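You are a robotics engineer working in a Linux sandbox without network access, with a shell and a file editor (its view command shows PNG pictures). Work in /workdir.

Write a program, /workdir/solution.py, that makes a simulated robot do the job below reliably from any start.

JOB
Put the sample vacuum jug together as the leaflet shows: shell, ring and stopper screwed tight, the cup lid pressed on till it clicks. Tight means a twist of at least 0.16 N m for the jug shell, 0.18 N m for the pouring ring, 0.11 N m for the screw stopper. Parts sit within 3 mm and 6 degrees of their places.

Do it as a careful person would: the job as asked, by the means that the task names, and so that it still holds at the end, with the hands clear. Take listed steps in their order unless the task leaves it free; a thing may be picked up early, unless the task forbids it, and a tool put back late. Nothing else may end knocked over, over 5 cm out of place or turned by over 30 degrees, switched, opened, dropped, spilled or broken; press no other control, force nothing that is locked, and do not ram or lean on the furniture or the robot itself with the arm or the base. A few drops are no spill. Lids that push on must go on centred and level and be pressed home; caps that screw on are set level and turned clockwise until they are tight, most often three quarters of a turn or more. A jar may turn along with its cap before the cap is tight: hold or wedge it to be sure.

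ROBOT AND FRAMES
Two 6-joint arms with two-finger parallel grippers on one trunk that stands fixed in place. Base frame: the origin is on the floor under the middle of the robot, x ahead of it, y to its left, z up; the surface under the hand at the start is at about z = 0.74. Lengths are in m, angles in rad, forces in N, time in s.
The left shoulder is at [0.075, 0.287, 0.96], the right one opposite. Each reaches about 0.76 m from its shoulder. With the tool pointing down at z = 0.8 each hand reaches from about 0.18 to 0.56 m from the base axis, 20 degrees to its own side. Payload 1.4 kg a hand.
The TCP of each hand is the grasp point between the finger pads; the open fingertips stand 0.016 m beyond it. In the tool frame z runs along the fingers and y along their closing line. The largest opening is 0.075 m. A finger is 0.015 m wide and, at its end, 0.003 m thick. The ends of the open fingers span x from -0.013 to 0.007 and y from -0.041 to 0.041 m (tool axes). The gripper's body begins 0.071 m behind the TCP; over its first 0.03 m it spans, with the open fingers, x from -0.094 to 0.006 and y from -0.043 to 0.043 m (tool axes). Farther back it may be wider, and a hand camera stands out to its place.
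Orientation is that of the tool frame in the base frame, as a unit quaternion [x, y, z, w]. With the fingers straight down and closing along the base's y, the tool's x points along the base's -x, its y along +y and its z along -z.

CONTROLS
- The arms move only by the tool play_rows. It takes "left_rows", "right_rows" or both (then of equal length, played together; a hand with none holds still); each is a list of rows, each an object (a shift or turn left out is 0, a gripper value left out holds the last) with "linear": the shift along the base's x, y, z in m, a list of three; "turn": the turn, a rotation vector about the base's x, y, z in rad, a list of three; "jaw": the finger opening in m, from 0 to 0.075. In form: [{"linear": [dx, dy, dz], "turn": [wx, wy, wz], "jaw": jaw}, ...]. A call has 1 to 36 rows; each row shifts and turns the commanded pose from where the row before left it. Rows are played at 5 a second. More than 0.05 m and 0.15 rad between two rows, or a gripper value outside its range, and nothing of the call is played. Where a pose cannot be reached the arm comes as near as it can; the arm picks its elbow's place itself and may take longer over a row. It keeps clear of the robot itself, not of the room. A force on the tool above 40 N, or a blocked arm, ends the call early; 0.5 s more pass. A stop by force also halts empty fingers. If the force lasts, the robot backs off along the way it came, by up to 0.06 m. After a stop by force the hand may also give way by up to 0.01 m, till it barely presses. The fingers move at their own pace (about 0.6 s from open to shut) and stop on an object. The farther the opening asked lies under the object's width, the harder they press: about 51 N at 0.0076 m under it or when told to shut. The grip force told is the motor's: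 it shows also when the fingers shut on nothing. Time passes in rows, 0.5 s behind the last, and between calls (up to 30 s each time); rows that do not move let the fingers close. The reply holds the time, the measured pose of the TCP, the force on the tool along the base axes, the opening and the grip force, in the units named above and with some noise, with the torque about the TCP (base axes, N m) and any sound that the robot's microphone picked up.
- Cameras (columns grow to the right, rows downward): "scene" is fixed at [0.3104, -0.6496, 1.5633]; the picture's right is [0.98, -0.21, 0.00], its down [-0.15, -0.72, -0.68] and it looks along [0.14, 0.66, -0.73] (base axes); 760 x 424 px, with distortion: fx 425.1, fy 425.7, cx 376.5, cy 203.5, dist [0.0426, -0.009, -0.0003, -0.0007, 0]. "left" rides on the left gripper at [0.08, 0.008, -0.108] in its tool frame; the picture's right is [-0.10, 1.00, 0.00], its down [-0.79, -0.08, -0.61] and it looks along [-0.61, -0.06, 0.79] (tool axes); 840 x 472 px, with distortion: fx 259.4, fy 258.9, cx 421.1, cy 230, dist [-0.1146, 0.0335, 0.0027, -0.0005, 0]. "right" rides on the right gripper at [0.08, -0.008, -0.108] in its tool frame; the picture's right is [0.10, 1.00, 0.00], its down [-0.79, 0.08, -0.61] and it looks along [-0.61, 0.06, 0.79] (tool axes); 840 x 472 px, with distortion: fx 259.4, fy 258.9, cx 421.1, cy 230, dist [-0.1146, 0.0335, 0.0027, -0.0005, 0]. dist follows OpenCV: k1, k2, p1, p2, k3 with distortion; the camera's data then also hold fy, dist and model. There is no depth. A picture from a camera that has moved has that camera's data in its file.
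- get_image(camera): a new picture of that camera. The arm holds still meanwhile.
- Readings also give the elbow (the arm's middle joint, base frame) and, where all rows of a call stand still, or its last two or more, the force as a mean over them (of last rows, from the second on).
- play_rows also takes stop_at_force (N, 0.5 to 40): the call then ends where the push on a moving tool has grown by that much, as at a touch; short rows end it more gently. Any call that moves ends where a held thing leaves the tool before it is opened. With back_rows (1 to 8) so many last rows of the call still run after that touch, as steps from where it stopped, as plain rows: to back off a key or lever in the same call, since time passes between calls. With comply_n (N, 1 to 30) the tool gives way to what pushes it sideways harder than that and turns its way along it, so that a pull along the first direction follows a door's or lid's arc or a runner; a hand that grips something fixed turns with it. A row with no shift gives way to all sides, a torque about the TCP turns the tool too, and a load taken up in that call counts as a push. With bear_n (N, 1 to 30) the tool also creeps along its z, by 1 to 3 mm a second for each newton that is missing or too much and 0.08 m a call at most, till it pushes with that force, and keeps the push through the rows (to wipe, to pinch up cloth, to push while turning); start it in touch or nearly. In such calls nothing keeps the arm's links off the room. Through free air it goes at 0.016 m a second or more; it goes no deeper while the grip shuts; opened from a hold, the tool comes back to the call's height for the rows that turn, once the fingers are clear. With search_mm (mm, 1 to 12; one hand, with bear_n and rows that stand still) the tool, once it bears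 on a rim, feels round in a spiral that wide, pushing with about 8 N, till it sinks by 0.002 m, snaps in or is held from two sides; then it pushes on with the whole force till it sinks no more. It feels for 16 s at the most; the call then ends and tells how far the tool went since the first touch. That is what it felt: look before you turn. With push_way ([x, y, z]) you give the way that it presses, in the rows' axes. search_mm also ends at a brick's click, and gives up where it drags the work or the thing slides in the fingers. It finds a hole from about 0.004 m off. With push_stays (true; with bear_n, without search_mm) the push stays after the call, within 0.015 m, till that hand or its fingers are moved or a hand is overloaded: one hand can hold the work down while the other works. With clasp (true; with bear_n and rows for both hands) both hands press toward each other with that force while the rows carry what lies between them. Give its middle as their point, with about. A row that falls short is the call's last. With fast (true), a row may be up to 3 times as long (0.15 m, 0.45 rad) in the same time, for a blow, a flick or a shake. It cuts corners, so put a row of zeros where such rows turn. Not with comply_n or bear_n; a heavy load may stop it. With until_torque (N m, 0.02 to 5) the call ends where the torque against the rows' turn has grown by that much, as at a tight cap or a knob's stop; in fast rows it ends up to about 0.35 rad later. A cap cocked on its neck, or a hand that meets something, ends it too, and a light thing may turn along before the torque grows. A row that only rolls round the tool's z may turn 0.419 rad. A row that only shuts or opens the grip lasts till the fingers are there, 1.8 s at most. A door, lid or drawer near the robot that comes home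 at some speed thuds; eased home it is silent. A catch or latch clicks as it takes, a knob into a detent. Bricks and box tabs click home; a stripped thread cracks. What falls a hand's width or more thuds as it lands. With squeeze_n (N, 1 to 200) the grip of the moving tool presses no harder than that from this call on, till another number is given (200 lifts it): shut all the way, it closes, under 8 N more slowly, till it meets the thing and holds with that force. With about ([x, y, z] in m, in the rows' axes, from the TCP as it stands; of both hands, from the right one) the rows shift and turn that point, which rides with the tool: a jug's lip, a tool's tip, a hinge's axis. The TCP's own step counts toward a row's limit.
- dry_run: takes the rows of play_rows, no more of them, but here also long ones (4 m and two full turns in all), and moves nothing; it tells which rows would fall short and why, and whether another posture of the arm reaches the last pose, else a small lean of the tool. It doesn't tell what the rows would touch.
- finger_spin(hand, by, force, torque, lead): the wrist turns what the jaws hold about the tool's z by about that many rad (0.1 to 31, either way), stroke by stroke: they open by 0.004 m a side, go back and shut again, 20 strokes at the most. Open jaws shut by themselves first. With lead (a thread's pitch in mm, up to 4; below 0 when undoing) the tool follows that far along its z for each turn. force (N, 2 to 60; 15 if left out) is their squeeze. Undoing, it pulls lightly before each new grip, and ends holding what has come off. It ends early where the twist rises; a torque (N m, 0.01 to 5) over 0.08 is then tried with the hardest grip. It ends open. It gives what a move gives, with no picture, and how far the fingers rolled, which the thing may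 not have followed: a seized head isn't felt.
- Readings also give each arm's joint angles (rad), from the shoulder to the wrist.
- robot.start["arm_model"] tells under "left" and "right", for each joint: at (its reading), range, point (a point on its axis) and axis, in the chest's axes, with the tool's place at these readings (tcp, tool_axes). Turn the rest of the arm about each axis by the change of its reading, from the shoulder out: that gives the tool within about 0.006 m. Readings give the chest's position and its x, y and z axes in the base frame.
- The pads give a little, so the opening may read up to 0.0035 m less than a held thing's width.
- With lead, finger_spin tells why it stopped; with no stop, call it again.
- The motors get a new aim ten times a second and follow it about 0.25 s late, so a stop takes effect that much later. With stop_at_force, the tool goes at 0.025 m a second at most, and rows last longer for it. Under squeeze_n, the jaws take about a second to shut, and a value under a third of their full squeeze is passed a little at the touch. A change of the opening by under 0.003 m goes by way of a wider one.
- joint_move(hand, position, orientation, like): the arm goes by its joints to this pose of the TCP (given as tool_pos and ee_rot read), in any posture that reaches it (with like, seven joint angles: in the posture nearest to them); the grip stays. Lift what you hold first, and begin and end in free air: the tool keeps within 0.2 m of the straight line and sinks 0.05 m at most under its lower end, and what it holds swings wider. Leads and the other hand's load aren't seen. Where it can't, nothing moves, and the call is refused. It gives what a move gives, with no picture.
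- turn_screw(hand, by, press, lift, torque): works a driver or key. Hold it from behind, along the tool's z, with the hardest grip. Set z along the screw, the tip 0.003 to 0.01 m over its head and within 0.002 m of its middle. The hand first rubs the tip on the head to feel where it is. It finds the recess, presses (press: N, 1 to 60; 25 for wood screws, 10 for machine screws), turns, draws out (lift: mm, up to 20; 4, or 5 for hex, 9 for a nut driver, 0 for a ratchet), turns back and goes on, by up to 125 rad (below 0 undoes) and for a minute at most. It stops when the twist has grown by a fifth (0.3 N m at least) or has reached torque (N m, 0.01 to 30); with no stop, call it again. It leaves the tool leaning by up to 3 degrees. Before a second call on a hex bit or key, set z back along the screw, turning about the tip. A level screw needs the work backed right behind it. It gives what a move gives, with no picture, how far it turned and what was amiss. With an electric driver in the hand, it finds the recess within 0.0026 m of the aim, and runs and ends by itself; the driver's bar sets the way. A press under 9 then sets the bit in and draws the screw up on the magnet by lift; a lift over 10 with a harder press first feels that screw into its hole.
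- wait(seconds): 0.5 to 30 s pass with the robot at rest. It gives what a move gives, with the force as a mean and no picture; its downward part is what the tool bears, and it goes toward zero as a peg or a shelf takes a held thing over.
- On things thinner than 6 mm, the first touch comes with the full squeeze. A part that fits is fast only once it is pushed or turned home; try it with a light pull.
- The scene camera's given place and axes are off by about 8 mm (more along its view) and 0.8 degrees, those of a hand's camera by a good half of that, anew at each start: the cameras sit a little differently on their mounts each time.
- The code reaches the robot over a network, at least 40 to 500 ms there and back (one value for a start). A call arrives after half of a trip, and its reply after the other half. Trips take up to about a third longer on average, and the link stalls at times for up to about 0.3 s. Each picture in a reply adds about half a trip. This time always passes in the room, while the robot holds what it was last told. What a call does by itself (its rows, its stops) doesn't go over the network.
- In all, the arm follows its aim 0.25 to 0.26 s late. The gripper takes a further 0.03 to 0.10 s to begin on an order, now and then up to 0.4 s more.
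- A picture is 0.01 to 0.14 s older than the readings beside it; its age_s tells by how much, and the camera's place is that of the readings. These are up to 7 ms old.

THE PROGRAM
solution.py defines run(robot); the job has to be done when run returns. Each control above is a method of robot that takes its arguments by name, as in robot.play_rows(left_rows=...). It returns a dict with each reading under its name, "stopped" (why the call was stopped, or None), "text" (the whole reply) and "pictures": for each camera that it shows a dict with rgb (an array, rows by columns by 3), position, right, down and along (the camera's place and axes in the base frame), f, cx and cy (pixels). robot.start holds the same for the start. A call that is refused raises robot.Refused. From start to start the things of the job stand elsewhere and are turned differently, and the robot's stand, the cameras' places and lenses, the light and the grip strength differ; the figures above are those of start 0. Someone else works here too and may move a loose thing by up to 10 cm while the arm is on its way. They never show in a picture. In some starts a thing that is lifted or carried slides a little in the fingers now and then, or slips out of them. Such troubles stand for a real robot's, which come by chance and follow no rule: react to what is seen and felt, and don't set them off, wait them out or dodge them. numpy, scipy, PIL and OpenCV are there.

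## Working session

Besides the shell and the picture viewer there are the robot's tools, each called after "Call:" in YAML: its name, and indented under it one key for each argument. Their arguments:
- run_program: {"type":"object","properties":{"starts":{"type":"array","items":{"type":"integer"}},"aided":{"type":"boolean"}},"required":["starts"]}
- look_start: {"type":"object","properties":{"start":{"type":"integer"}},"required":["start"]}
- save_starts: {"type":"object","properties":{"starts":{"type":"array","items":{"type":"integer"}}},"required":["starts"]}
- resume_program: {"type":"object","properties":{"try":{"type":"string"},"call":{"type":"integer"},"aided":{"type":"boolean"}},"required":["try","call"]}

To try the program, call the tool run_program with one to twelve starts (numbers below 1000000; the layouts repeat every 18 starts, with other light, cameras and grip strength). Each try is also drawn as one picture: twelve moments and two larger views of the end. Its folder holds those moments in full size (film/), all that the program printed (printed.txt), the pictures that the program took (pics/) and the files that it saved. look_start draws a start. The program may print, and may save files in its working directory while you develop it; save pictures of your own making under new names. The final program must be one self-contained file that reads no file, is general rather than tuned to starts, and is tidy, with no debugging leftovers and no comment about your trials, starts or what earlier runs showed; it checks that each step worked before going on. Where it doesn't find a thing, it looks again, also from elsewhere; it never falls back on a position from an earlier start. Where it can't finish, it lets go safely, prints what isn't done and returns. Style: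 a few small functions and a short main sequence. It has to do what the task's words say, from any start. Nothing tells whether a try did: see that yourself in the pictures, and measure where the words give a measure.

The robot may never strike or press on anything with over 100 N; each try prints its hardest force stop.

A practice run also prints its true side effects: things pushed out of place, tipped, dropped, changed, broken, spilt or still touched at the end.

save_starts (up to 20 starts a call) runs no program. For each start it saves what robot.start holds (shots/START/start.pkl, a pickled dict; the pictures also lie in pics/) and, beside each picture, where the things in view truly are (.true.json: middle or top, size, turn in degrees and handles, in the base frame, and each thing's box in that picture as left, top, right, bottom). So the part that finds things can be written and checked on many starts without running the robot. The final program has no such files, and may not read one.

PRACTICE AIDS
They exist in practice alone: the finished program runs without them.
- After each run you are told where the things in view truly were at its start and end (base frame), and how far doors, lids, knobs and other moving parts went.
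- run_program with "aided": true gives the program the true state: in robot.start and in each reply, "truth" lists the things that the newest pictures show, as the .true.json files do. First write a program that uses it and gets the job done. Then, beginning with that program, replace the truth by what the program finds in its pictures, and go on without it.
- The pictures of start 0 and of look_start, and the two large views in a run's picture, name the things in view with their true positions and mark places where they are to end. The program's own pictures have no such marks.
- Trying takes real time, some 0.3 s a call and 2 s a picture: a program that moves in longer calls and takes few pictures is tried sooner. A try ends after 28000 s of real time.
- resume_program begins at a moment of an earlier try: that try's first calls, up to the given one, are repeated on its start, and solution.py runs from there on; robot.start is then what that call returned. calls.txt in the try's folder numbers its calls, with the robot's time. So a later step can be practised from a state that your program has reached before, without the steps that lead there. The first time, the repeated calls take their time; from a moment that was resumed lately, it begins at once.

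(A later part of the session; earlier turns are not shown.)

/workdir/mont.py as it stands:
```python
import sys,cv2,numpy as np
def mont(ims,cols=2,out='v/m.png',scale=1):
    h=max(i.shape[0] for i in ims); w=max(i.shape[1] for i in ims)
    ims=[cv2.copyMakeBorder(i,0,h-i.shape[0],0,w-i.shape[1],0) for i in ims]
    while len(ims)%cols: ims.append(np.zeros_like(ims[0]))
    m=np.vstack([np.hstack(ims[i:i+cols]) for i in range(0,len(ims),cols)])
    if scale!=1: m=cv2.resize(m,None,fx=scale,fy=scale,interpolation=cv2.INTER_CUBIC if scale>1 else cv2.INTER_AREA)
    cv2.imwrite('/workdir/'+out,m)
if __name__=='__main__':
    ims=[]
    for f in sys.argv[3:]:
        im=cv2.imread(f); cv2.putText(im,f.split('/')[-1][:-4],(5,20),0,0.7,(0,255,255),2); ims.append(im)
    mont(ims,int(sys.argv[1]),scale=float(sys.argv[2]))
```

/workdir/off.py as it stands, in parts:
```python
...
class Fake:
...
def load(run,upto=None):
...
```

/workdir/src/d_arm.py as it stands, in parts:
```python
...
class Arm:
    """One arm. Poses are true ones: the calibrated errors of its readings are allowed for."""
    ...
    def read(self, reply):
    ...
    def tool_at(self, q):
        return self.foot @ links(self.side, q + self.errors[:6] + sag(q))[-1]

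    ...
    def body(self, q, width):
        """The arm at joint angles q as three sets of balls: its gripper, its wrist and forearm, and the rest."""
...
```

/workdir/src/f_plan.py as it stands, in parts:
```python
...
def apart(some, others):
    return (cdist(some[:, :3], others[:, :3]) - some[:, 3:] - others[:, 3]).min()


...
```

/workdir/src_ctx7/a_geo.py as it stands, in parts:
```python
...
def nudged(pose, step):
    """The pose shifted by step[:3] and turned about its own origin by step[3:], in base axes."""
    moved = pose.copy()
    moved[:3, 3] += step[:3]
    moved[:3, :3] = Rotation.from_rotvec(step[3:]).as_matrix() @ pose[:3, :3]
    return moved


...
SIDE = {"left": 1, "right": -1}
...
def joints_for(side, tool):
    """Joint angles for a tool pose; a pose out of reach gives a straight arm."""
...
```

```bash
cd /workdir; cat src/g_work.py
```

```text
# ---------------------------------------------------------------- picking and placing

# For each part, in the leaflet's order: what it goes on and its foot's height over that one's foot; then how far above
# that seat it passes the rim that guides it, and how far at most it rests before it is screwed or pressed (mm).
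SEATS = {"cushion": ("base", 3.3, 5, 2.5), "liner": ("base", 11.7, 5, 3), "seal": ("liner", 124.6, 35, 5), "shell": ("base", 9.5, 12.5, 10.4),
         "handle": ("shell", 139.5, 28.5, 5), "ring": ("shell", 152, 16, 11.5), "stopper": ("ring", 0, 30, 11), "cup": ("ring", 20, 10, 6)}
PROBES = [(0, 0)] * 2 + [(r * MM * np.cos(2.4 * i), r * MM * np.sin(2.4 * i)) for i, r in enumerate(np.linspace(0.8, 2.6, 14))]
HANDLE_RESTS = [turn(1, 19 * DEG) @ turn(0, side * 91 * DEG) for side in (1, -1)] + [turn(1, -43.7 * DEG)]
SEEN = 0.25  # the least match at which a thing counts as seen where it is expected


def slip(arm, looseness):
    """The doubt in the pose of the part that the arm holds."""
    return doubt(np.array([1.5, 1, 1.5]) * looseness, np.array([1.5, 2, 1.5]) * looseness, arm.tool @ shift(*PAD), arm.held.pose[:3, 3])


def measure(bench, arm, loosenesses=(0.3, 1, 3)):
    """Measures in a picture, which it returns, how the part lies in the fingers.

    The farther the part would have slid, the better the picture has to bear that out.
    """
    part, view, best = arm.held, arm.look(), (-1, None)
    view.doubt, start = WOBBLE / 10, part.pose
    for looseness in loosenesses:
        part.pose = start
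        match = adjust([view], {part: slip(arm, looseness)}, (max(6, 8 * looseness), 4, 2.5), bench.things, tries=200 + int(150 * looseness))[part]
        log("  loose", looseness, round(match, 2)) #D
        if match > best[0] + 0.07 + 0.05 * (match < 0.4):
            best = match, part.pose
    match, part.pose = best
    log(" measure", part.name, round(match, 2), gap(start, part.pose) / np.repeat([MM, DEG], 3), "off truth", off_truth(part)) #D
    keep("measure_" + part.name, [view], bench) #D
    arm.grip = inverse(arm.tool) @ part.pose
    if match < 0.15:
        raise Trouble(f"the {part.name} is not seen in the fingers")
    return view


def shut_on(arm, part, width):
    arm.play([], jaw=0, rest=1)
    log(" closed", arm.width, arm.force) #D
    if not max(width - 4.5 * MM, 0.5 * MM) < arm.width < width + 3 * MM:
        raise Trouble(f"the fingers have not shut on the {part.name}")


def pick(bench, part, grasp):
    """Takes the part in the fingers and lifts it."""
    arm, grip, width = grasp
    bench.travel(arm, arm.joints(backed(part.pose @ inverse(grip), HOVER)), jaw=opening(width, bench.room(part.pose)))
    view, expected = arm.look(), part.pose
    match = refit(part, [view], bench.things)
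    moved = np.linalg.norm(carry(part.pose, part.middle) - carry(expected, part.middle))
    keep("hover_" + part.name, [view], bench) #D
    log("pick", part.name, arm.name, "width", width, "tilt", round(180 - lean(part.pose @ inverse(grip)) / DEG), "match", round(match, 2), "moved", gap(expected, part.pose) / np.repeat([MM, DEG], 3), "off truth", off_truth(part)) #D
    if match < SEEN + 0.12 * (moved > 4 * MM) or bench.leeway(grasp, part, part.pose) < -5 * MM:
        part.pose = expected
        raise Trouble(f"the {part.name} is not where it was")
    tool = part.pose @ inverse(grip)
    arm.servo(backed(tool, 0.025), PAD, 1.5 * MM)
    miss = arm.servo(tool, PAD, 0.9 * MM, 6 * MM)
    log(" at grasp", miss / np.repeat([MM, DEG], 3), arm.force, arm.trim / np.repeat([MM, DEG], 3)) #D
    if np.linalg.norm(miss[:3]) > 6 * MM:
        raise Trouble(f"the fingers do not get to the {part.name}")
    shut_on(arm, part, width)
    arm.held, arm.grip, part.picked_at = part, inverse(arm.tool) @ part.pose, part.pose
    arm.glide(raised(tool, HOVER), step=0.012)
    measure(bench, arm, (1, 3))


def release(bench, arm):
    """Opens the fingers, at first only a little so that nothing rolls off, and draws the hand back."""
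    width = arm.width
    arm.glide(arm.tool, press=1.5)
    arm.held = None
    arm.play([], jaw=opening(width, 0.003), rest=4)
    arm.play([], jaw=opening(width, bench.room(arm.tool)), rest=1)
    arm.glide(backed(arm.tool, HOVER))


def sink(arm, goal, rim=-1.0):
    """Lowers the held part towards goal until it rests on something; returns how far above goal it is.

    It is kept centred on the way, most carefully at the height of the rim that it has to pass. Both the lag
    behind the command and the force count as resistance, since friction in the joints can feign either.
    """
    tool, point = goal @ inverse(arm.grip), arm.grip[:3, 3]
    miss, weights = arm.miss(tool, point), [arm.force[2]]
    height, pauses, resistance = -miss[2], 10, 0
    while resistance < 1 and height > -0.02:
        above_rim = -miss[2] - rim
        at_rim = -1.5 * MM < above_rim < 5 * MM and resistance < 0.55
        if at_rim and np.hypot(*miss[:2]) > 0.4 * MM + 0.2 * max(above_rim, 0) and pauses:
            pauses -= 1
        else:
            height -= 1.5 * MM if at_rim else np.clip(max(above_rim, min(-above_rim, -miss[2])) / 4, 2 * MM, 5 * MM)
        arm.glide(raised(tool, height))
        miss = arm.miss(tool, point)
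        resistance = (-miss[2] - height) / 0.011 + np.clip(arm.force[2] - np.mean(weights), 0, 3.5) / 5.5
        log("  sink", round(height / MM, 1), round(resistance, 2), miss / np.repeat([MM, DEG], 3), arm.force, arm.moment) #D
        if resistance < 0.55:
            arm.trim[:2] += 0.6 * miss[:2]
        if resistance < 0.25:
            weights.append(arm.force[2])
    return -miss[2]


def set_down(bench, arm, goal):
    """Puts the held part down on the table at goal and notes how it has come to lie."""
    part = arm.held
    bench.travel(arm, arm.joints(raised(goal @ inverse(arm.grip), HOVER)))
    with contextlib.suppress(Trouble):
        measure(bench, arm)
    arm.servo(raised(goal @ inverse(arm.grip), 0.01), arm.grip[:3, 3], 1.5 * MM)
    sink(arm, goal)
    release(bench, arm)
    view = arm.look()
    match = refit(part, [view], bench.things, tilt=3)
    keep("down_" + part.name, [view], bench) #D
    log("set down", part.name, round(match, 2), off_truth(part)) #D
    if match < SEEN + 0.1:
        raise Trouble(f"the {part.name} has not stayed where it was put")
    come_to_rest(part, bench.board)
    bench.travel(arm, PARKED)


def resting_poses(bench, part, pose):
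    """Poses in which the part can be put down within easy reach; if it lies on its side at pose, it may stay so."""
    attitudes = HANDLE_RESTS if part.name == "handle" else [np.eye(4)] + [aligned(pose, unit(pose[:3, 2] * (1, 1, 0)))] * lies(part, pose)
    poses = []
    for attitude in attitudes:
        centred = shift(*-carry(attitude, part.middle)) @ attitude
        skin = carry(centred, part.skin)
        for spot in bench.free_spots(part, np.hypot(skin[:, 0], skin[:, 1]).max(), 10):
            poses += [place @ centred for place in spun(shift(*spot + (4 * MM - skin[:, 2].min()) * UP), 12)]
    return np.array(poses)


def put_back(bench, arm):
    """Lifts the held part clear and puts it on the table, if possible where it was picked up."""
    def cost(pose):
        effort = strain(arm, pose @ inverse(arm.grip), HOVER) + 5 * (pose is not part.picked_at) + 10 * lies(part, pose)
        return effort if effort == np.inf else effort + crowding(bench.leeway(Grasp(arm, arm.grip, arm.width), part, pose))

    part = arm.held
    for _ in range(10):
        if min(bench.distances(arm, arm.q, arm.width, part, arm.grip).values()) > 0.012 or arm.slack(raised(arm.tool, 0.02)) < 0:
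            break
        arm.glide(raised(arm.tool, 0.02), step=0.01)
    poses = list(resting_poses(bench, part, part.picked_at))
    if carry(part.picked_at, part.skin)[:, 2].min() < BOARD_Z + 5 * MM and not bench.over_jug(part.picked_at):
        poses.append(part.picked_at)
    set_down(bench, arm, min(poses, key=cost))


def fetch(bench, part, goals, height=HOVER):
    """Picks the part up so that it can go to one of the goals, first putting it elsewhere if that helps; returns the way."""
    for _ in range(3):
        way = bench.plan(part, part.pose, goals, height)
        if way.cost > 3.5:
            stops = resting_poses(bench, part, part.pose)
            onward = functools.cache(lambda index: 1 + bench.plan(part, stops[index], goals, height, (400,), 6).cost)
            relay = bench.plan(part, part.pose, stops, limit=way.cost, onward=onward)
            if relay.grasp:
                pick(bench, part, relay.grasp)
                set_down(bench, relay.grasp.arm, relay.goal)
                continue
        if not way.grasp:
            break
        pick(bench, part, way.grasp)
        return way
    raise Trouble(f"the {part.name} is out of reach")


# ---------------------------------------------------------------- setting a part on the jug

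@contextlib.contextmanager
def undone_on_trouble(record):
    """Strikes the last entry off the record if what is done within fails."""
    try:
        yield
    except Trouble:
        record.pop()
        raise


def seat_of(bench, part):
    """The upright pose in which the part sits on the jug, turned as it is now."""
    target, height, lead, _ = SEATS[part.name]
    pose = aligned(part.pose, UP)
    pose[:3, 3] = carry(bench.parts[target].pose, np.array([0, 0, height + lead]) * MM) - lead * MM * UP
    return pose


def headroom(bench, part):
    """How far above its seat the part clears the jug."""
    top = max(thing.pose[2, 3] + thing.height for thing in bench.jug)
    return top - seat_of(bench, part)[2, 3] + 0.015


def seated(bench, part):
    """Whether the part, as last seen, is centred, level and down on its seat."""
    x, y, z = (part.pose - seat_of(bench, part))[:3, 3]
    rest = 3 * MM if part in bench.fastened else SEATS[part.name][3] * MM
    return np.hypot(x, y) < 4 * MM and -5 * MM < z < rest + 1.5 * MM and lean(part.pose) < 6 * DEG


def side_views(bench, arm, part):
    """Pictures, taken from two sides by the arm, of where the part meets the jug."""
    other, views = bench.other(arm), []
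    for q in bench.viewpoints(arm, part.pose[:3, 3], [*bench.jug, part]):
        bench.travel(arm, q, jaw=0.075)
        views.append(arm.look())
        views[-1].doubt, views[-1].blockers = 5 * WOBBLE, [Balls(np.vstack(other.body(other.q, other.width)))]
        adjust(views[-1:], {part: doubt(0, 0), bench.jug[0]: doubt(0, 0)}, (12, 4), bench.things, tries=300)
    bench.travel(arm, PARKED)
    return views


def fit_jug(bench, members, point, views, reach, doubts):
    """Corrects the jug's place by how some of its members show around point in the views; returns whether they are seen.

    The things in doubts are fitted along.
    """
    step = (bench.board.floor(bench.jug[0].pose[:3, 3]) - bench.jug[0].pose[2, 3]) * UP
    group = Group(shift(*point), members)
    group.pose = shift(*point + step)
    others = [thing for thing in bench.things if thing not in members]
    match = adjust(views, {group: doubt((reach / 3, reach / 3, 1.8), (0.3, 0.3, 0)), **doubts}, (reach, 4, 2.5), others, tries=300)
    step = group.pose[:3, 3] - point
    log(" jug", [part.name for part in members][-1], len(views), np.round(list(match.values()), 2), step / MM) #D
    if match[group] > SEEN:
        bench.move_jug(step)
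    return match[group] > SEEN


def align(bench, arm, members, reach, watched):
    """Measures the held part against members of the jug; if watched, or if they don't show, the other hand looks too."""
    part = arm.held
    views = side_views(bench, bench.other(arm), part) if watched else []
    views.append(measure(bench, arm))
    keep("align_" + part.name, views, bench) #D
    seen = fit_jug(bench, members, seat_of(bench, part)[:3, 3], views, reach, {part: slip(arm, 0.5)})
    log(" aligned", part.name, "est", gap(seat_of(bench, part), part.pose)[:3] / MM, "true", true_gap(part), "off truth", off_truth(part)) #D
    arm.grip = inverse(arm.tool) @ part.pose
    return seen or not watched and align(bench, arm, members, reach, True)


def offer(bench, arm, goal):
    """Brings the held part over the jug and lowers it, centred, until it rests on its seat."""
    def hover(height, tolerance):
        arm.servo(raised(seat_of(bench, part), height) @ inverse(arm.grip), arm.grip[:3, 3], tolerance)

    part = arm.held
    target, (lead, rest) = bench.parts[SEATS[part.name][0]], np.array(SEATS[part.name][2:]) * MM
    tall = part.height > 0.1
    bench.travel(arm, arm.joints(raised(goal @ inverse(arm.grip), headroom(bench, part) + 0.015)))
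    if not align(bench, arm, bench.jug, 14, tall):
        raise Trouble("the jug is not where it was")
    if headroom(bench, part) > lead + 0.02:
        hover(headroom(bench, part) - 0.008, 1 * MM)
    for attempt, offset in enumerate(PROBES):
        if attempt:
            arm.glide(raised(seat_of(bench, part), lead + 0.03) @ inverse(arm.grip))
        hover(lead + 0.012, 1.2 * MM)
        if attempt in (0, 1, 5, 10):
            align(bench, arm, [target], 5, tall or attempt > 0)
        left = sink(arm, shift(*offset) @ seat_of(bench, part), lead)
        log(" rests", part.name, attempt, left / MM) #D
        if left < rest:
            return
    raise Trouble(f"the {part.name} does not go on")


def sits(bench, part, views):
    """Whether the views show the part on its seat; if so, the places of both the part and the jug are brought up to date."""
    def settled():
        return raised(seat_of(bench, part), max(0, (part.pose - seat_of(bench, part))[2, 3]))

    part.pose = settled()
    keep("inspect_" + part.name, views, bench) #D
    if not fit_jug(bench, bench.jug, carry(part.pose, part.middle * UP), views, 10, {}):
        return False
    before = part.pose
    match = adjust(views, {part: doubt((1, 1, 3), (1.5, 1.5, 0))}, (7, 4, 2.5), bench.things, tries=100)[part]
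    log("inspect", part.name, views[0].arm.name, round(match, 2), gap(seat_of(bench, part), part.pose)[:3] / MM, off_truth(part)) #D
    good = match > SEEN and seated(bench, part)
    part.pose = settled() if good else before
    return good


def inspect(bench, arm, part):
    """Looks whether the part sits on the jug, in doubt also with the other hand; returns the pictures."""
    if sits(bench, part, views := [arm.look()]) or sits(bench, part, views := side_views(bench, bench.other(arm), part)):
        return views
    raise Trouble(f"the {part.name} does not sit on the jug")


def find_bow(bench, views):
    """Notes which way the handle points, since the jug may have turned."""
    handle = bench.parts.get("handle")
    if handle in bench.jug:
        best_fit(handle, spun(seat_of(bench, handle), 36), views, bench.things, tilt=1)
        log("bow", off_truth(handle)) #D
        handle.pose = seat_of(bench, handle)


def mount(bench, part):
    """Sets the part on the jug; the base, which is the first, goes where both hands reach it well."""
    if not bench.jug:
        way = fetch(bench, part, [pose for spot in bench.free_spots(part, part.radius, 1) for pose in spun(shift(*spot))])
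        set_down(bench, way.grasp.arm, way.goal)
        if lean(part.pose) > 1e-3:
            raise Trouble(f"the {part.name} does not stand flat")
        bench.jug.append(part)
        return
    _, (arm, _, _), goal = fetch(bench, part, spun(seat_of(bench, part)), headroom(bench, part))
    for hand in bench.arms:
        hand.heard = ""
    offer(bench, arm, goal)
    release(bench, arm)
    bench.jug.append(part)
    with undone_on_trouble(bench.jug):
        inspect(bench, arm, part)
    bench.travel(arm, PARKED)


# ---------------------------------------------------------------- screwing and pressing

TIGHT = {"shell": 0.16, "ring": 0.18, "stopper": 0.11}  # N m
PRESSES = [10, 16, 22, 28]  # N


def overhead(part, yaw, height=0.0):
    """The tool pose that holds the part on the jug from straight above."""
    return shift(*part.pose[:3, 3]) @ inverse(grip_on(yaw, 0, 0, (GRIPS[part.name][0][2] + 2) * MM + height))


def clear_beside_jug(bench, arm, tool):
    """Whether the arm, at that tool pose, keeps clear of all but the jug."""
    distances = bench.distances(arm, arm.joints(tool), 0.075)
    return all(distance > 0.012 for thing, distance in distances.items() if thing not in bench.jug)


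def widest_stroke(bench, part):
    """The arm that best turns the part from above, and the yaws of its stroke."""
    def free(arm, tool):
        return arm.slack(tool) > 0.06 and clear_beside_jug(bench, arm, tool)

    strokes = [(arm, list(yaws)) for arm in bench.arms for good, yaws in
               itertools.groupby(np.arange(240, -240, -4) * DEG, lambda yaw: free(arm, overhead(part, yaw))) if good]
    arm, yaws = max(strokes, key=lambda option: len(option[1]), default=(None, []))
    if len(yaws) < 16:
        raise Trouble(f"there is no room to turn the {part.name}")
    return arm, yaws


def roll(arm, part, start, end):
    """Turns the open hand around the part."""
    arm.play([arm.aim(overhead(part, yaw)) for yaw in np.linspace(start, end, 2 + int(abs(end - start) / 0.13))], rest=1)


def stroke(arm, part, yaws, idle, presses):
    """Turns the part through the yaws; returns the last yaw reached and whether the part is tight.

    The jug is held by pressing it on the table. Whenever it begins to turn along, the next of the presses is taken.
    """
    twists, yaws = [], list(yaws)
    while len(yaws) > 3:
        del yaws[:3 if presses == PRESSES else 1]
        arm.glide(overhead(part, yaws[0]), 0.008, presses[0])
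        twists.append(arm.moment[2] - idle)
        log("  turn", round(yaws[0] / DEG), presses[0], round(twists[-1], 3), arm.miss(overhead(part, yaws[0]), PAD) / np.repeat([MM, DEG], 3), arm.force) #D
        if arm.miss(overhead(part, yaws[0]), PAD)[2] > (4 + presses[0] / 5) * MM:
            break
        twist = np.mean(twists[-3:])
        if len(twists) > 2 and twist > 0.07:
            if twist > TIGHT[part.name] + (0.08 if presses[1:] else 0.03):
                log("TIGHT", part.name, round(twist, 3), presses[0], round(idle, 3)) #D
                return yaws[0], True
            if presses[1:]:
                del presses[0], twists[:]
    return yaws[0], False


def screw(bench, part):
    """Turns the part clockwise, stroke by stroke, until it is tight; returns the arm."""
    arm, yaws = widest_stroke(bench, part)
    width, presses, idle = GRIPS[part.name][0][0] * MM, list(PRESSES), []
    yaw = entry = max(yaws[3:-3], key=lambda yaw: arm.slack(overhead(part, yaw, 0.03)))
    bench.travel(arm, arm.joints(overhead(part, entry, 0.03)), jaw=opening(width, 0.008))
    log("screw", part.name, arm.name, np.array([yaws[0], entry, yaws[-1]]) / DEG) #D
    inspect(bench, arm, part)
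    arm.servo(overhead(part, entry), PAD, 1.5 * MM)
    for _ in range(0, 450, len(yaws)):
        roll(arm, part, yaw, yaws[0])
        inspect(bench, arm, part)
        arm.servo(overhead(part, yaws[0]), PAD, 0.9 * MM)
        for yaw in yaws[1:4]:
            arm.glide(overhead(part, yaw))
            idle.append(arm.moment[2])
        shut_on(arm, part, width)
        yaw, tight = stroke(arm, part, yaws[3:], np.mean(idle), presses)
        arm.glide(arm.tool, 0.008)
        bench.move_jug(-arm.miss(overhead(part, yaw), PAD)[:2])
        arm.play([], jaw=opening(width, 0.007), rest=1)
        if tight:
            roll(arm, part, yaw, entry)
            arm.glide(overhead(part, entry, 0.03))
            return arm
    raise Trouble(f"the {part.name} does not come tight")


def press_home(bench, part):
    """Presses on the part with both fingertips, to either side of its middle, harder and harder until it clicks; returns the arm."""
    def touching(yaw, height=0.0):
        return shift(*part.pose[:3, 3]) @ inverse(grip_on(yaw, 15 * DEG, 0, part.height + height)) @ shift(-5 * MM)

    options = [(strain(arm, touching(yaw, 0.02)), arm, yaw) for arm in bench.arms for yaw in np.arange(-180, 180, 10) * DEG]
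    effort, arm, yaw = min(options, key=lambda option: option[0] if clear_beside_jug(bench, option[1], touching(option[2])) else np.inf)
    if effort == np.inf:
        raise Trouble(f"there is no room to press the {part.name}")
    bench.travel(arm, arm.joints(touching(yaw, 0.02)), jaw=part.radius)
    inspect(bench, arm, part)
    arm.servo(touching(yaw, 4 * MM), PAD, 1 * MM)
    for press in range(3, 31, 3):
        arm.glide(touching(yaw), 0.008, press)
        log("  press", press, arm.miss(touching(yaw), PAD) / np.repeat([MM, DEG], 3), arm.force) #D
        if any(sound in hand.heard for sound in ("snap", "click") for hand in bench.arms):
            arm.glide(touching(yaw), 0.008, press + 3)
            arm.glide(touching(yaw, 0.02), 0.008)
            return arm
    raise Trouble(f"the {part.name} does not click")


def fasten(bench, part):
    """Screws or presses the part on, and looks whether it has gone all the way down."""
    arm = (screw if part.name in TIGHT else press_home)(bench, part)
    bench.fastened.append(part)
    with undone_on_trouble(bench.fastened):
        find_bow(bench, inspect(bench, arm, part))
    part.pose = seat_of(bench, part)
    bench.travel(arm, PARKED)
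```

```bash
cd /workdir; cat src/h_main.py src/dev.py full.py build.sh lg.sh smoke.py; cat off.py
```

```text
# ---------------------------------------------------------------- the job

STEPS = ["base", *SEATS]
BY_SIZE = ["shell", "base", "cushion", "cup", "liner", "ring", "stopper", "handle", "seal"]
FOUND = 0.45  # the least match at which a search has found a part
MOST_TROUBLES = 14


def survey(bench, aside):
    """Pictures of the table from both hands, with the shoulders turned aside from their usual angles."""
    views = []
    for arm in bench.arms:
        for q in SURVEY:
            arm.swing([q + (aside, 0, 0, 0, 0, 0)], jaw=0.075, rest=1)
            views.append(arm.look())
        arm.swing([PARKED])
    return views


def calibrate(bench):
    """Finds the board and the parts, and from them the errors of the arms and their cameras."""
    for arm in bench.arms:
        arm.swing([PARKED])
    views = survey(bench, 0)
    for arm in bench.arms:
        own = [view for view in views if view.arm is arm]
        balance(arm, own)
        fit_mount(arm, own)
    board = rough_calibration(views, bench.arms)
    if adjust(views, {board: doubt((20, 20, 0), (0, 0, 5))}, (24, 12, 6, 3), arms=bench.arms)[board] < SEEN:
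        raise Trouble("the work board is not seen clearly")
    bench.board = board
    locate(bench, views)
    doubts = {part: doubt((5, 5, 0), 0) if lean(part.pose) < 1e-3 else doubt((3, 3, 2), 2) for part in bench.parts.values()}
    match = adjust(views, {board: doubt((5, 5, 0), (0, 0, 1)), **doubts}, (6, 3, 3), arms=bench.arms)
    log("board", round(match[board], 2), [arm.errors[:6] / DEG for arm in bench.arms]) #D
    for part in bench.parts.values(): log(part.name, round(match[part], 2), off_truth(part)) #D
    keep("survey", views, bench) #D


def locate_jug(bench, views):
    """Finds the jug by its tallest part; a part that no longer stands is struck off it, with all that came later."""
    while bench.jug:
        tallest = max(bench.jug, key=lambda part: part.height)
        before, others = tallest.pose, [thing for thing in bench.things if thing not in bench.jug]
        match = best_fit(tallest, [before], views, bench.things, tilt=1)
        if match < FOUND:
            match = find(tallest, views, others, (before - bench.jug[0].pose)[2, 3])
        log("jug", tallest.name, round(match, 2), gap(before, tallest.pose)[:3] / MM, off_truth(tallest)) #D
        if match > FOUND - 0.1 and lean(tallest.pose) < 8 * DEG:
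            step, tallest.pose = carry(tallest.pose, tallest.middle) - carry(before, tallest.middle), before
            bench.move_jug(step)
            return find_bow(bench, views)
        del bench.jug[bench.jug.index(tallest):]
        bench.fastened = [part for part in bench.fastened if part in bench.jug]


def is_on_jug(bench, part, views):
    """Whether the part, last known over the jug, is seen on its seat and not better somewhere on the table."""
    if not (part and bench.over_jug(part.pose)):
        return False
    lead, rest = np.array(SEATS[part.name][2:]) * MM
    match = best_fit(part, [part.pose] + [raised(seat_of(bench, part), height) for height in (0, 0.7 * rest, lead)], views, bench.things, tilt=3)
    log("on jug?", part.name, round(match, 2), gap(seat_of(bench, part), part.pose)[:3] / MM, off_truth(part)) #D
    return match > FOUND - 0.1 and seated(bench, part) and find(Thing(part.name), views, bench.things) < max(match, FOUND)


def locate(bench, views):
    """Brings the places of the jug and of the loose parts up to date; a part that is not found has none."""
    locate_jug(bench, views)
    if bench.jug and needs_fastening(bench, bench.jug[-1].name):
        bench.jug.pop()
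    due = STEPS[len(bench.jug):][:1]
    if due and is_on_jug(bench, bench.parts.get(due[0]), views):
        bench.jug.append(bench.parts[due[0]])
    lost = {name: Thing(name) for name in BY_SIZE if name not in bench.parts}
    for name, part in list(bench.parts.items()):
        if part not in bench.jug and (name in due or best_fit(part, [part.pose], views, bench.things) < FOUND + 0.05):
            lost[name] = bench.parts.pop(name)
    for name in sorted(lost, key=BY_SIZE.index):
        if find(lost[name], views, bench.things) > FOUND:
            bench.parts[name] = lost[name]
        log("find", name, name in bench.parts, name in bench.parts and off_truth(lost[name])) #D
    for part in bench.parts.values():
        if part not in bench.jug:
            come_to_rest(part, bench.board)
    keep("locate", views, bench) #D


def withdraw(bench):
    """Puts back what the hands still hold and takes them clear of the work."""
    for arm in bench.arms if bench.board else ():
        if arm.held and arm.width > 0.5 * MM:
            put_back(bench, arm)
        arm.held = None
        if bench.clearance(arm, arm.q, arm.width) < 0.012:
            release(bench, arm)
        bench.travel(arm, PARKED)


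def take_stock(bench):
    """Finds where everything is; while a part is missing it looks again from elsewhere."""
    if bench.board is None:
        calibrate(bench)
    else:
        withdraw(bench)
        locate(bench, survey(bench, RANDOM.uniform(-0.1, 0.1)))
    for aside in (0.22, -0.22):
        if len(bench.parts) < len(STEPS):
            locate(bench, survey(bench, aside))


def needs_fastening(bench, name):
    return name in (*TIGHT, "cup") and bench.parts.get(name) not in bench.fastened


def assemble(bench):
    """Does the leaflet's steps that are still to do."""
    for name in STEPS:
        if name not in bench.parts:
            raise Trouble(f"the {name} is not found")
        if bench.parts[name] not in bench.jug:
            mount(bench, bench.parts[name])
            checkpoint(name + "_on", bench) #D
        if needs_fastening(bench, name):
            fasten(bench, bench.parts[name])
            checkpoint(name + "_fast", bench) #D


def run(robot):
    bench = Bench(robot)
    for _ in range(MOST_TROUBLES):
        try:
            take_stock(bench)
            checkpoint(f"stock{_}", bench) #D
            assemble(bench)
            print("The jug is put together.")
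            return
        except (Trouble, robot.Refused) as trouble:
            print(f"Trouble: {trouble}.")
            log("TROUBLE", trouble); checkpoint(f"trouble{_}", bench) #D
            if _ >= 4: break #D
    with contextlib.suppress(Trouble, robot.Refused):
        withdraw(bench)
    print("Not done:", ", ".join(name for name in STEPS if bench.parts.get(name) not in bench.jug or needs_fastening(bench, name)))


import pickle,time,sys,os,traceback
np.set_printoptions(precision=3,suppress=True,linewidth=200)
OUT=None
REC=None
def log(*a):
    global OUT
    if OUT is None: OUT=open('out.txt','w')
    print(f'[{REC.n if REC else 0}]',*a,file=OUT,flush=True)
def _rec(): return REC
class Rec:
    """dev wrapper: records calls, keeps the newest truth"""
    def __init__(s,robot,n=0):
        global REC
        s.r=robot; s.start=robot.start; s.Refused=robot.Refused; s.log=[]; s.n=n; s.truth={}; REC=s; s.note(robot.start)
    def note(s,r):
        for t in r.get('truth') or []: s.truth[TRUE_NAMES.get(t['name'],t['name'])]=dict(t,call=s.n)
    def __reduce__(s): return (_rec,())
    def __getattr__(s,n):
        if n.startswith('__'): raise AttributeError(n)
        def f(**k):
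            r=getattr(s.r,n)(**k); s.n+=1; s.log.append((n,k,r if s.n<=32 else {a:b for a,b in r.items() if a!='pictures'})); s.note(r); return r
        return f
    def save(s): pickle.dump((s.start,s.log),open('rec.pkl','wb'))
TRUE_NAMES={'rubber cushion':'cushion','silvered glass liner':'liner','neck seal':'seal','jug handle':'handle','jug shell':'shell','pouring ring':'ring','screw stopper':'stopper','cup lid':'cup','jug base':'base','grey work board':'board'}
class _P(pickle.Pickler):
    def persistent_id(s,o):
        if isinstance(o,type) and o.__name__ in globals() and globals()[o.__name__] is o and o.__module__==Thing.__module__: return o.__name__
        if isinstance(o,Rec): return 'REC'
    def reducer_override(s,o):
        if type(o).__module__==Thing.__module__ and not isinstance(o,(type,Rec)) and hasattr(o,'__dict__') and not callable(o):
            return (object.__new__,(type(o),),o.__dict__)
        return NotImplemented
class _U(pickle.Unpickler):
    def persistent_load(s,n): return globals()[n]
def checkpoint(name,obj):
    _P(open(f'ck_{name}.pkl','wb')).dump((REC.n,REC.truth,obj)); log('checkpoint',name)
def restore(path):
    n,truth,obj=_U(open(path,'rb')).load()
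    if REC is not None: REC.n=n; REC.truth=truth
    return obj
def off_truth(part):
    t=REC.truth.get(part.name)
    if t is None: return None
    return f"{(carry(part.pose,part.middle)-t['centre'])/MM} lean {lean(part.pose)/DEG:.1f}/{t['tilt']} age {REC.n-t['call']}"
def true_gap(part):
    a,b=REC.truth.get(part.name),REC.truth.get('base')
    if a and b: return f"{(np.array(a['centre'])-b['centre'])[:2]/MM} (mid est {(carry(part.pose,part.middle)-carry(BENCH[0].jug[0].pose,np.zeros(3)))[:2]/MM}) ages {REC.n-a['call']},{REC.n-b['call']}"
BENCH=[None]
def keep(tag,views,bench):
    os.makedirs('keep',exist_ok=True); BENCH[0]=bench
    _P(open(f'keep/{REC.n:03d}_{tag}.pkl','wb')).dump((REC.n,REC.truth,(views,bench.things)))
def from_truth(bench,names):
    for n in names:
        t=REC.truth[n]; p=bench.parts.get(n) or Thing(n); c=np.array(t['centre'])
        if t['tilt']>45: p.pose=shift(*c)@turn(2,t['yaw']*DEG)@turn(1,np.pi/2)@shift(z=-p.height/2)
        else: p.pose=shift(*c)@turn(1,-t['tilt']*DEG)@shift(z=-p.height/2)
        bench.parts[n]=p
def dev_run(main):
    def run(robot):
        robot=Rec(robot)
        try: main(robot)
        except Exception: log(traceback.format_exc()); print('EXC')
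        robot.save()
    return run
def renew(bench):
    """rebuild the things of a checkpoint with the present shapes"""
    bench.board=Board(bench.board.pose)
    for a in bench.arms:
        if not hasattr(a,'finder'): w=a.width; a.width=0.075; a.finder=View(a,REC.start['pictures'][a.name]); a.width=w
    for p in bench.parts.values(): at=p.picked_at; p.__init__(p.name,p.pose); p.picked_at=at
def resumed(path,robot):
    bench=restore(path); renew(bench); bench.robot=robot
    return bench
def sound(arm): return [l for l in arm.reply['text'].split('\n') if not l.startswith(('left','right','chest','clock'))]
run=dev_run(run)
#!/bin/bash
# usage: build.sh main.py
cd /workdir; cat src/[a-z]_*.py src/dev.py $1 > solution.py; python3 -m py_compile solution.py
#!/bin/bash
# lg.sh RUN : the log without the chatter
grep -v -E "^\[[0-9]+\]   (sink|turn|fit|loose|viewpoint)|checkpoint|\] find " runs/$1/out.txt
# runs solution.py against a crude kinematic stand-in, only to catch crashes. usage: smoke.py RUN CALL
import sys,os,pickle,numpy as np,glob
sys.path.insert(0,'/workdir')
os.makedirs('/tmp/smoke',exist_ok=True); os.chdir('/tmp/smoke')
import solution as S
from scipy.spatial.transform import Rotation
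start,calls=pickle.load(open(f'/workdir/runs/{sys.argv[1]}/rec.pkl','rb'))
n=int(sys.argv[2]); last=start
for c in calls[:n]:
    if 'left_tool_pos' in c[2]: last=c[2]
pics=pickle.load(open('/workdir/shots/0/start.pkl','rb'))['pictures']
class Robot:
    Refused=type('Refused',(Exception,),{})
    def __init__(s):
        s.start=start; s.T={h:S.links(S.SIDE[h],np.delete(last[h+'_joint angles'],2))[-1] for h in S.SIDE}; s.w={h:last[h+'_width'] for h in S.SIDE}
        st=pickle.load(open('/workdir/shots/0/start.pkl','rb'))
        s.M={h:S.inverse(S.links(S.SIDE[h],np.delete(st[h+'_joint angles'],2))[-1])@S.camera_pose(pics[h]) for h in S.SIDE}
    def reply(s):
        r={'stopped':None,'text':'','clock':0}
        for h,T in s.T.items():
            r.update({h+'_tool_pos':T[:3,3].tolist(),h+'_joint angles':np.insert(S.joints_for(S.SIDE[h],T),2,0).tolist(),h+'_width':s.w[h],h+'_contact_force':[0,0,0],h+'_moment':[0,0,0],h+'_grasp_force':50})
        return r
    def play_rows(s,**k):
        for h in S.SIDE:
            rows=k.get(h+'_rows') or []
            assert len(rows)<=36
            for r in rows:
                st=np.r_[r.get('linear',[0,0,0]),r.get('turn',[0,0,0])]
                assert np.linalg.norm(st[:3])<=0.05 and np.linalg.norm(st[3:])<=0.15,st
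                s.T[h]=S.nudged(s.T[h],st.astype(float))
                if 'jaw' in r: s.w[h]=r['jaw'] or 0.04
        import json; json.dumps(k)
        return s.reply()
    def wait(s,seconds): return s.reply()
    def get_image(s,camera):
        p=dict(pics[camera]); p['rgb']=p['rgb']*0+100
        if camera!='scene':
            C=s.T[camera]@s.M[camera]; p.update(position=C[:3,3],right=C[:3,0],down=C[:3,1],along=C[:3,2])
        return {'pictures':{camera:p}}
S.adjust=lambda views,doubts,*a,**k:{t:0.6 for t in doubts}
S.colour_share=lambda *a:1
S.seated=lambda *a:True
def gf(arm,part,width): arm.play([],jaw=width,rest=1); R.closed=R.calls
S.shut_on=gf
R=Robot(); R.calls=0; R.closed=0
_rep=R.reply
def rep():
    r=_rep(); R.calls+=1
    if R.calls%90>70:
        for h in S.SIDE: r[h+'_moment']=[0,0,0.1+0.02*(R.calls%90-70)]
        r['heard']='snap'
    return r
R.reply=rep
def main(robot):
    bench=S.resumed(f'/workdir/runs/{sys.argv[1]}/ck_{sys.argv[4]}.pkl',robot)
    for a in bench.arms: R.T[a.name]=a.command.copy()
    S.withdraw(bench); S.assemble(bench); S.log('done')
S.dev_run(main)(R); out=open('out.txt').read().split('\n'); print(len(out)); print('\n'.join(l[:200] for l in out[-int(sys.argv[3]) if len(sys.argv)>3 else -6:]))
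# offline helpers: load src modules and recorded runs
import pickle,time,glob,sys,os
for f in sorted(glob.glob('/workdir/src/[a-z]_*.py')): exec(compile(open(f).read(),f,'exec'))
from mont import mont
log=print if os.environ.get('V') else (lambda *a:None)
np.set_printoptions(precision=3,suppress=True,linewidth=200)
NAMES={'rubber cushion':'cushion','silvered glass liner':'liner','neck seal':'seal','jug handle':'handle','jug shell':'shell','pouring ring':'ring','screw stopper':'stopper','cup lid':'cup','jug base':'base','grey work board':'board'}
class Fake:
    def __init__(s,start): s.start=start
def load(run,upto=None):
    start,calls=pickle.load(open(f'/workdir/runs/{run}/rec.pkl','rb'))
    arms=[Arm(Fake(start),n) for n in SIDE]
    views=[];truth={};scene=None
    for n,k,r in [("s",{},start)]+calls[:upto]:
        for t in r.get('truth',[]) or []:
            if t['name'] in NAMES: truth[NAMES[t['name']]]=t
        if 'left_tool_pos' in r:
            for a in arms: a.read(r)
        if n=='get_image':
            if k['camera']=='scene': scene=r['pictures']['scene']
            else:
                a=arms[k['camera']=='right']; views.append(View(a,r['pictures'][a.name]))
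    return arms,views,truth,scene
def draw(view,things,scale=1,crop=None,col=(0,255,255),mask=True):
    im=np.ascontiguousarray(np.clip(view.rgb*view.arm.gain,0,255).astype('uint8')[:,:,::-1])
    o=np.zeros(2)
    if crop is not None:
        o=np.array(crop[:2]); M=np.array([[scale,0,-o[0]*scale],[0,scale,-o[1]*scale]],float)
        im=cv2.warpAffine(im,M,(int(crop[2]*scale),int(crop[3]*scale)),flags=cv2.INTER_CUBIC)
    elif scale!=1: im=cv2.warpAffine(im,np.array([[scale,0,0],[0,scale,0]],float),(int(840*scale),int(472*scale)),flags=cv2.INTER_CUBIC)
    if mask and crop is None and scale==1:
        cs,_=cv2.findContours(view.mask,cv2.RETR_LIST,cv2.CHAIN_APPROX_SIMPLE); cv2.drawContours(im,cs,-1,(255,0,255),1)
    for t in things:
        p,_=view.outline(t,t.pose,things)
        if len(p):
            for u in (view.project(p)-o)*scale: cv2.circle(im,(int(u[0]*16),int(u[1]*16)),10,col,-1,cv2.LINE_AA,4)
    return im
def zoom(view,things,point,size,n=320,**k):
    c=view.project(np.array(point,float)); h=size/2*view.focal[0]/max(0.02,carry(inverse(view.pose),np.array(point,float))[2])
    im=draw(view,things,n/(2*h),(c[0]-h,c[1]-h,2*h+.01,2*h+.01),**k)
    return im[:n,:n]
def calibrated(run):
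    arms,views,truth,scene=load(run,32); views=views[:14]
    for a in arms: balance(a,[v for v in views if v.arm is a]); fit_mount(a,[v for v in views if v.arm is a])
    board=rough_calibration(views,arms); adjust(views,{board:doubt((20,20,0),(0,0,5))},(24,12,6,3),arms=arms)
    return arms,views,truth,board
class _U(pickle.Unpickler):  # dev
    def persistent_load(s,n): return globals().get(n)
def kept(path,fresh=True):
    n,truth,(views,things)=_U(open(path,'rb')).load()
    for v in views:
        if not hasattr(v.arm,'gain'): balance(v.arm,[v])
        if not hasattr(v,'blockers'): v.blockers=[]
    if fresh:
        for t in things:
            if t.name=='board': t.__init__(t.pose)
            else: t.__init__(t.name,t.pose)
    return views,things,truth
def named(things,n): return next(t for t in things if t.name==n)
def ck(path):
    n,truth,b=_U(open(path,'rb')).load(); b.board=Board(b.board.pose)
    for p in b.parts.values(): at=p.picked_at; p.__init__(p.name,p.pose); p.picked_at=at
    for a in b.arms:
        if not hasattr(a,'finder'): a.finder=next(v for v in kept(os.path.dirname(path)+'/keep/032_survey.pkl')[0] if v.arm.name==a.name); a.finder.arm=a
    return b,truth
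```

```bash
cd /workdir; cat t66.py; ls runs | grep -E "^01[4-7]" | tr '\n' ' '; python3 - <<'E'
import pickle,glob,re,collections
c=collections.Counter()
for f in sorted(glob.glob('runs/01[4-7]*/rec.pkl')):
    try: start,calls=pickle.load(open(f,'rb'))
    except Exception as e: print(f,e); continue
    for i,(n,k,r) in enumerate(calls):
        t=r.get('text','')
        ls=[l for l in t.split('\n') if l and not l.startswith(('left_','right_','chest','clock','heard'))]
        for l in ls: c[re.sub(r'-?\d+\.?\d*','#',l)[:330]]+=1
for k,v in c.most_common(30): print(v,k)
E
```

```text
from off import *
import re
for run in sys.argv[1:]:
    start,calls=pickle.load(open(f'runs/{run}/rec.pkl','rb')); arms={n:Arm(Fake(start),n) for n in SIDE}; state=0
    for n,(c,k,r) in enumerate(calls,1):
        if 'right_rows' in k:
            a=arms['right']; cs=[]
            for row in k['right_rows']:
                a.command=nudged(a.command,np.r_[row.get('linear',[0,0,0]),row.get('turn',[0,0,0])]); cs.append(a.command)
            a.read(r); m=re.search(r"row (\d+): the arm would meet the robot's body",r['text'])
            if state==1: print('    next call: cmd-reading',gap(a.reading,a.command).round(3),'short' if 'out of reach' in r['text'] else ''); break
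            if m:
                i=int(m[1])-1; out=[]
                for cc in (cs[i-1],a.reading,cs[i]):
                    B=np.vstack(a.body(joints_for(a.side,cc),0.075)[:2]); d=np.hypot(B[:,0]-0.0,B[:,1])-B[:,3]; j=d.argmin(); out.append(f'{d[j]:.3f}@{B[j,:3].round(2)}')
                print(run,n,*out,'read-row',np.linalg.norm(gap(cs[i-1],a.reading)[:3]).round(3),np.linalg.norm(gap(cs[i],a.reading)[:3]).round(3)); a.command=a.reading; state=1
014_start2 014_start3 014_start7 015_start3 015_start7 016_start36 016_start37 016_start39 016_start40 016_start41 016_start42 016_start44 016_start45 016_start47 016_start48 016_start50 016_start52 017_start54 017_start55 017_start57 017_start59 017_start60 017_start64 017_start65 017_start66 017_start67 017_start69 017_start70 017_start71 12520 left joints allow a turn about the tool's z of: [#, #]
4679 right joints allow a turn about the tool's z of: [#, #]
4345 taken
85 right hand out of reach, approached as far as the arm can: row # (row #: the arm is stretched; short by # m and # rad)
50 right hand out of reach, approached as far as the arm can: row # (row #: joint # at its end (# is at the shoulder); short by # m and # rad)
27 right hand out of reach, approached as far as the arm can: row # (row #: the arm would meet the robot's body; short by # m and # rad)
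21 right hand out of reach, approached as far as the arm can: row # (row #: the arm can't take that pose from this posture; short by # m and # rad)
15 left hand out of reach, approached as far as the arm can: row # (row #: the arm would meet the other arm; short by # m and # rad)
14 right hand out of reach, approached as far as the arm can: row # (row #: the arm would meet the other arm; short by # m and # rad)
10 left hand out of reach, approached as far as the arm can: row # (row #: joint # at its end (# is at the shoulder); short by # m and # rad)
6 left hand out of reach, approached as far as the arm can: row # (row #: the arm would meet the robot's body; short by # m and # rad)
4 left hand out of reach, approached as far as the arm can: row # (row #: the arm can't take that pose from this posture; short by # m and # rad)
3 stopped in row # (left hand): the held thing left the tool; the commanded pose is now the measured one
3 right hand out of reach, approached as far as the arm can: row # (row #: joint #, # at its end (# is at the shoulder); short by # m and # rad)
3 stops so far: #
2 the left forearm leant on something, up to # N
2 the right wrist leant on something, up to # N
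1 stopped in row # (right hand): the held thing left the tool; the commanded pose is now the measured one
1 the right forearm leant on something, up to # N
1 stopped in row # (right hand): the arm was blocked; the commanded pose is now the measured one
```

```bash
cd /workdir; cat > t67.py <<'E'
from off import *
import re
for f in sorted(glob.glob('runs/01[67]*/rec.pkl')):
    run=f.split('/')[1]
    start,calls=pickle.load(open(f,'rb')); arms={n:Arm(Fake(start),n) for n in SIDE}; cnt=0; done=set()
    for n,(c,k,r) in enumerate(calls,1):
        for h,a in arms.items():
            if h+'_rows' in k:
                cs=[a.command]
                for row in k[h+'_rows']:
                    a.command=nudged(a.command,np.r_[row.get('linear',[0,0,0]),row.get('turn',[0,0,0])]); cs.append(a.command)
                a.read(r); m=re.search(r"out of reach.*\(row (\d+): (.*)\)",r['text'])
                if r['stopped']: a.command=a.reading
                if m and h not in done:
                    i=int(m[1]); q=joints_for(a.side,cs[i]); o=arms['left' if h=='right' else 'right']
                    B=np.vstack(a.body(q,0.075)[:2]); d=np.hypot(B[:,0],B[:,1])-B[:,3]; j=d.argmin()
                    print(run[4:],n,h,f'row {i}/{len(cs)-1}',m[2].replace('the arm ',''),'q',q.round(2),f'mast {d[j]:.3f}@{B[j,:3].round(2)} other {apart(B,np.vstack(o.body(o.q,o.width))):.3f}')
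                    done.add(h)
E
python3 t67.py
```

```text
start42 198 left row 2/2 would meet the robot's body; short by 0.01 m and 0.0 rad q [0.62 0.23 2.59 0.53 2.02 0.64] mast 0.220@[0.1  0.22 0.88] other 0.379
start54 93 right row 33/36 would meet the robot's body; short by 0.034 m and 0.087 rad q [ 1.78 -0.17  1.5   0.92  2.36  0.5 ] mast -0.033@[-0.01  0.    1.35] other 0.072
start54 107 left row 10/16 would meet the other arm; short by 0.007 m and 0.122 rad q [0.93 0.39 1.27 1.3  1.66 0.01] mast 0.176@[0.18 0.14 1.22] other -0.020
start57 96 right row 9/19 would meet the robot's body; short by 0.006 m and 0.035 rad q [ 1.81 -0.28  1.6   1.31  2.28  1.5 ] mast -0.006@[-0.01 -0.03  1.3 ] other 0.106
start57 139 left row 12/16 would meet the other arm; short by 0.007 m and 0.122 rad q [ 1.1   0.39  1.28  1.34  1.63 -0.19] mast 0.137@[0.17 0.08 1.22] other -0.000
start59 236 right row 33/36 would meet the robot's body; short by 0.037 m and 0.087 rad q [ 1.67 -0.71  2.4  -0.49  2.08  0.9 ] mast 0.020@[-0.03 -0.02  1.16] other 0.088
start66 514 right row 35/36 would meet the robot's body; short by 0.017 m and 0.052 rad q [ 1.72 -0.48  1.82 -0.11  2.29  0.81] mast 0.007@[-0.02 -0.01  1.29] other 0.105
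start67 126 right row 6/10 would meet the robot's body; short by 0.035 m and 0.087 rad q [ 1.66 -0.29  2.35  0.    2.17  0.78] mast -0.010@[ 0.03 -0.01  1.18] other 0.064
start69 115 right row 21/26 would meet the robot's body; short by 0.024 m and 0.07 rad q [ 1.48 -0.35  2.16  0.24  1.88  1.1 ] mast -0.012@[-0.01 -0.    1.07] other 0.068
start70 116 left row 1/2 would meet the robot's body; short by 0.004 m and 0.0 rad q [0.47 0.06 2.44 0.93 1.72 0.57] mast 0.217@[0.11 0.21 0.97] other 0.422
start70 774 right row 31/36 would meet the robot's body; short by 0.033 m and 0.105 rad q [ 1.87 -0.33  1.49  0.96  2.19  0.52] mast -0.007@[ 0.01 -0.01  1.32] other 0.085
start71 112 right row 28/36 would meet the robot's body; short by 0.03 m and 0.087 rad q [ 1.68 -0.43  1.57  0.2   1.66  0.4 ] mast 0.003@[-0.01 -0.    1.41] other 0.148
start71 240 left row 1/1 would meet the other arm; short by 0.003 m and 0.017 rad q [ 0.99  0.08  1.92  0.65  1.52 -0.08] mast 0.165@[0.17 0.13 1.19] other -0.048
```

```bash
cd /workdir; cat > t68.py <<'E'
from off import *
start,calls=pickle.load(open('runs/017_start70/rec.pkl','rb')); a=Arm(Fake(start),'left')
for q in ([0.62,0.23,2.59,0.53,2.02,0.64],[0.47,0.06,2.44,0.93,1.72,0.57]):
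    g,f,r=a.body(np.array(q),0.075); m=np.vstack([g,f])
    pl=np.maximum(m[:,0]-0.164,m[:,2]-0.864)-m[:,3]; j=pl.argmin()
    D=cdist(g[:,:3],r[:,:3])-g[:,3:]-r[:,3]; i,k=np.unravel_index(D.argmin(),D.shape)
    print('platform',pl[j].round(3),m[j].round(3),'own',D.min().round(3),g[i].round(3),r[k].round(3),'tool',a.tool_at(np.array(q))[:3,3])
E
python3 t68.py; ./lg.sh 017_start70 | sed -n 12,24p | cut -c1-220;  ./lg.sh 016_start42 | grep -E "^\[(1[7-9]|2[01])[0-9]\]" | cut -c1-200; python3 t66.py 017_start54 017_start57 017_start59 017_start66 017_start67 017_start69 017_start71
```

```text
platform -0.007 [0.098 0.221 0.878 0.021] own 0.007 [0.098 0.221 0.878 0.021] [0.06 0.3  0.88 0.06] tool [0.197 0.263 0.78 ]
platform -0.001 [0.165 0.285 0.838 0.002] own 0.016 [0.108 0.213 0.967 0.021] [0.078 0.291 0.958 0.048] tool [0.175 0.244 0.84 ]
[34] pick base left width 0.0045000000000000005 tilt 11 match 0.56 moved [-0.604 -0.449  0.779  0.34   0.299  0.   ] off truth [-2.048 -0.271  0.781] lean 0.5/0 age 0
[41]  at grasp [-0.299  0.063  0.563  0.052 -0.185 -0.174] [ 0.7  0.4 -0.6] [ 0.09  -0.112 -1.361  0.061  0.394 -0.041]
[42]  closed 0.0023 [ 0.5 -0.5  1.8]
[44]  measure base 0.55 [ 2.258  0.98   0.019 -1.2   -0.449  1.191] off truth [-1.462  0.391  1.286] lean 1.1/1 age 0
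[46]  measure base 0.56 [ 0.183 -0.617  0.345 -0.207  0.291  0.276] off truth [-2.251 -0.24   1.755] lean 0.7/1 age 0
[57] set down base 0.62 [-2.281 -0.905  2.156] lean 0.4/0 age 0
[58] plan cushion 2000 4 0.21
[60] pick cushion left width 0.058 tilt 7 match 0.61 moved [ 0.985 -0.517 -1.029 -0.132  0.932 -0.   ] off truth [-1.099 -0.48  -0.532] lean 0.9/0 age 0
[65]  at grasp [-0.493  0.433 -0.227 -0.084  0.104  0.133] [0.3 0.2 0. ] [-1.373 -1.262 -1.155 -0.089  0.328 -0.175]
[66]  closed 0.0557 [ 1.3 -0.7  1.4]
[68]  measure cushion 0.63 [-0.548  0.236  1.706  0.152 -0.921  0.001] off truth [-1.942  1.182  0.914] lean 0.5/1 age 0
[70]  measure cushion 0.48 [-0.013 -0.416  0.129 -0.149 -0.036 -0.001] off truth [-2.253 -0.345  1.327] lean 0.6/0 age 0
[70]  jug base 1 [0.5  0.48] [-0.268 -0.449  1.571]
[193] jug base 0.59 [-0.182  0.36   0.194] [-0.795  0.639  1.758] lean 0.8/0 age 1
[193] plan liner 2000 0 inf
[193] plan liner 6000 0 inf
[193] plan liner 30000 0 inf
[193] plan liner 2000 12 inf
[193] plan liner 6000 46 20.02
[193] plan liner 30000 170 20.02
[195] pick liner left width 0.0345 tilt 30 match 0.26 moved [ 1.858 -0.064 -0.907 -0.026 -0.263 -0.996] off truth [ 0.905  1.904 -1.622] lean 90.4/91 age 0
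[210]  at grasp [-0.011  3.588 -8.66  -0.106 -0.32   0.033] [-0.1 -0.6  0.3] [ 0.715  7.369 -7.52   0.328 -0.117 -0.174]
[210] TROUBLE the fingers do not get to the liner
017_start54 93 -0.011@[-0.   -0.03  1.38] -0.008@[-0.   -0.03  1.38] -0.033@[-0.01  0.    1.35] read-row 0.004 0.039
    next call: cmd-reading [ 0.003 -0.032 -0.135 -0.399 -0.219 -0.098] short
017_start57 96 0.007@[ 0.02 -0.01  1.23] 0.001@[-0.01 -0.04  1.31] -0.006@[-0.01 -0.03  1.3 ] read-row 0.022 0.008
    next call: cmd-reading [ 0.036 -0.486  0.028  0.364  0.72  -0.867] short
017_start59 236 -0.001@[-0.01 -0.02  1.19] -0.000@[-0.01 -0.02  1.19] 0.020@[-0.03 -0.02  1.16] read-row 0.003 0.041
    next call: cmd-reading [ 0.002  0.001  0.002 -0.004 -0.007 -0.007] 
017_start66 514 -0.006@[0.01 0.01 1.27] -0.007@[-0.    0.01  1.28] 0.007@[-0.02 -0.01  1.29] read-row 0.007 0.029
    next call: cmd-reading [ 0.059  0.007 -0.411 -0.876  0.152 -0.509] short
017_start67 126 -0.007@[ 0.03 -0.02  1.21] -0.004@[-0.   -0.02  1.01] -0.010@[ 0.03 -0.01  1.18] read-row 0.008 0.041
    next call: cmd-reading [ 0.197 -0.509  0.118 -0.618  0.394 -0.886] short
017_start69 115 0.010@[-0.01 -0.03  1.09] 0.006@[-0.01 -0.02  1.09] -0.012@[-0.01 -0.    1.07] read-row 0.008 0.028
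    next call: cmd-reading [-0.158 -0.356 -0.091 -0.084  0.931 -0.455] short
017_start71 112 -0.010@[-0.   -0.    1.37] -0.006@[-0.01 -0.    1.37] 0.003@[-0.01 -0.    1.41] read-row 0.007 0.03
    next call: cmd-reading [ 0.251  0.196 -0.476 -1.032 -0.908 -0.958] short
```

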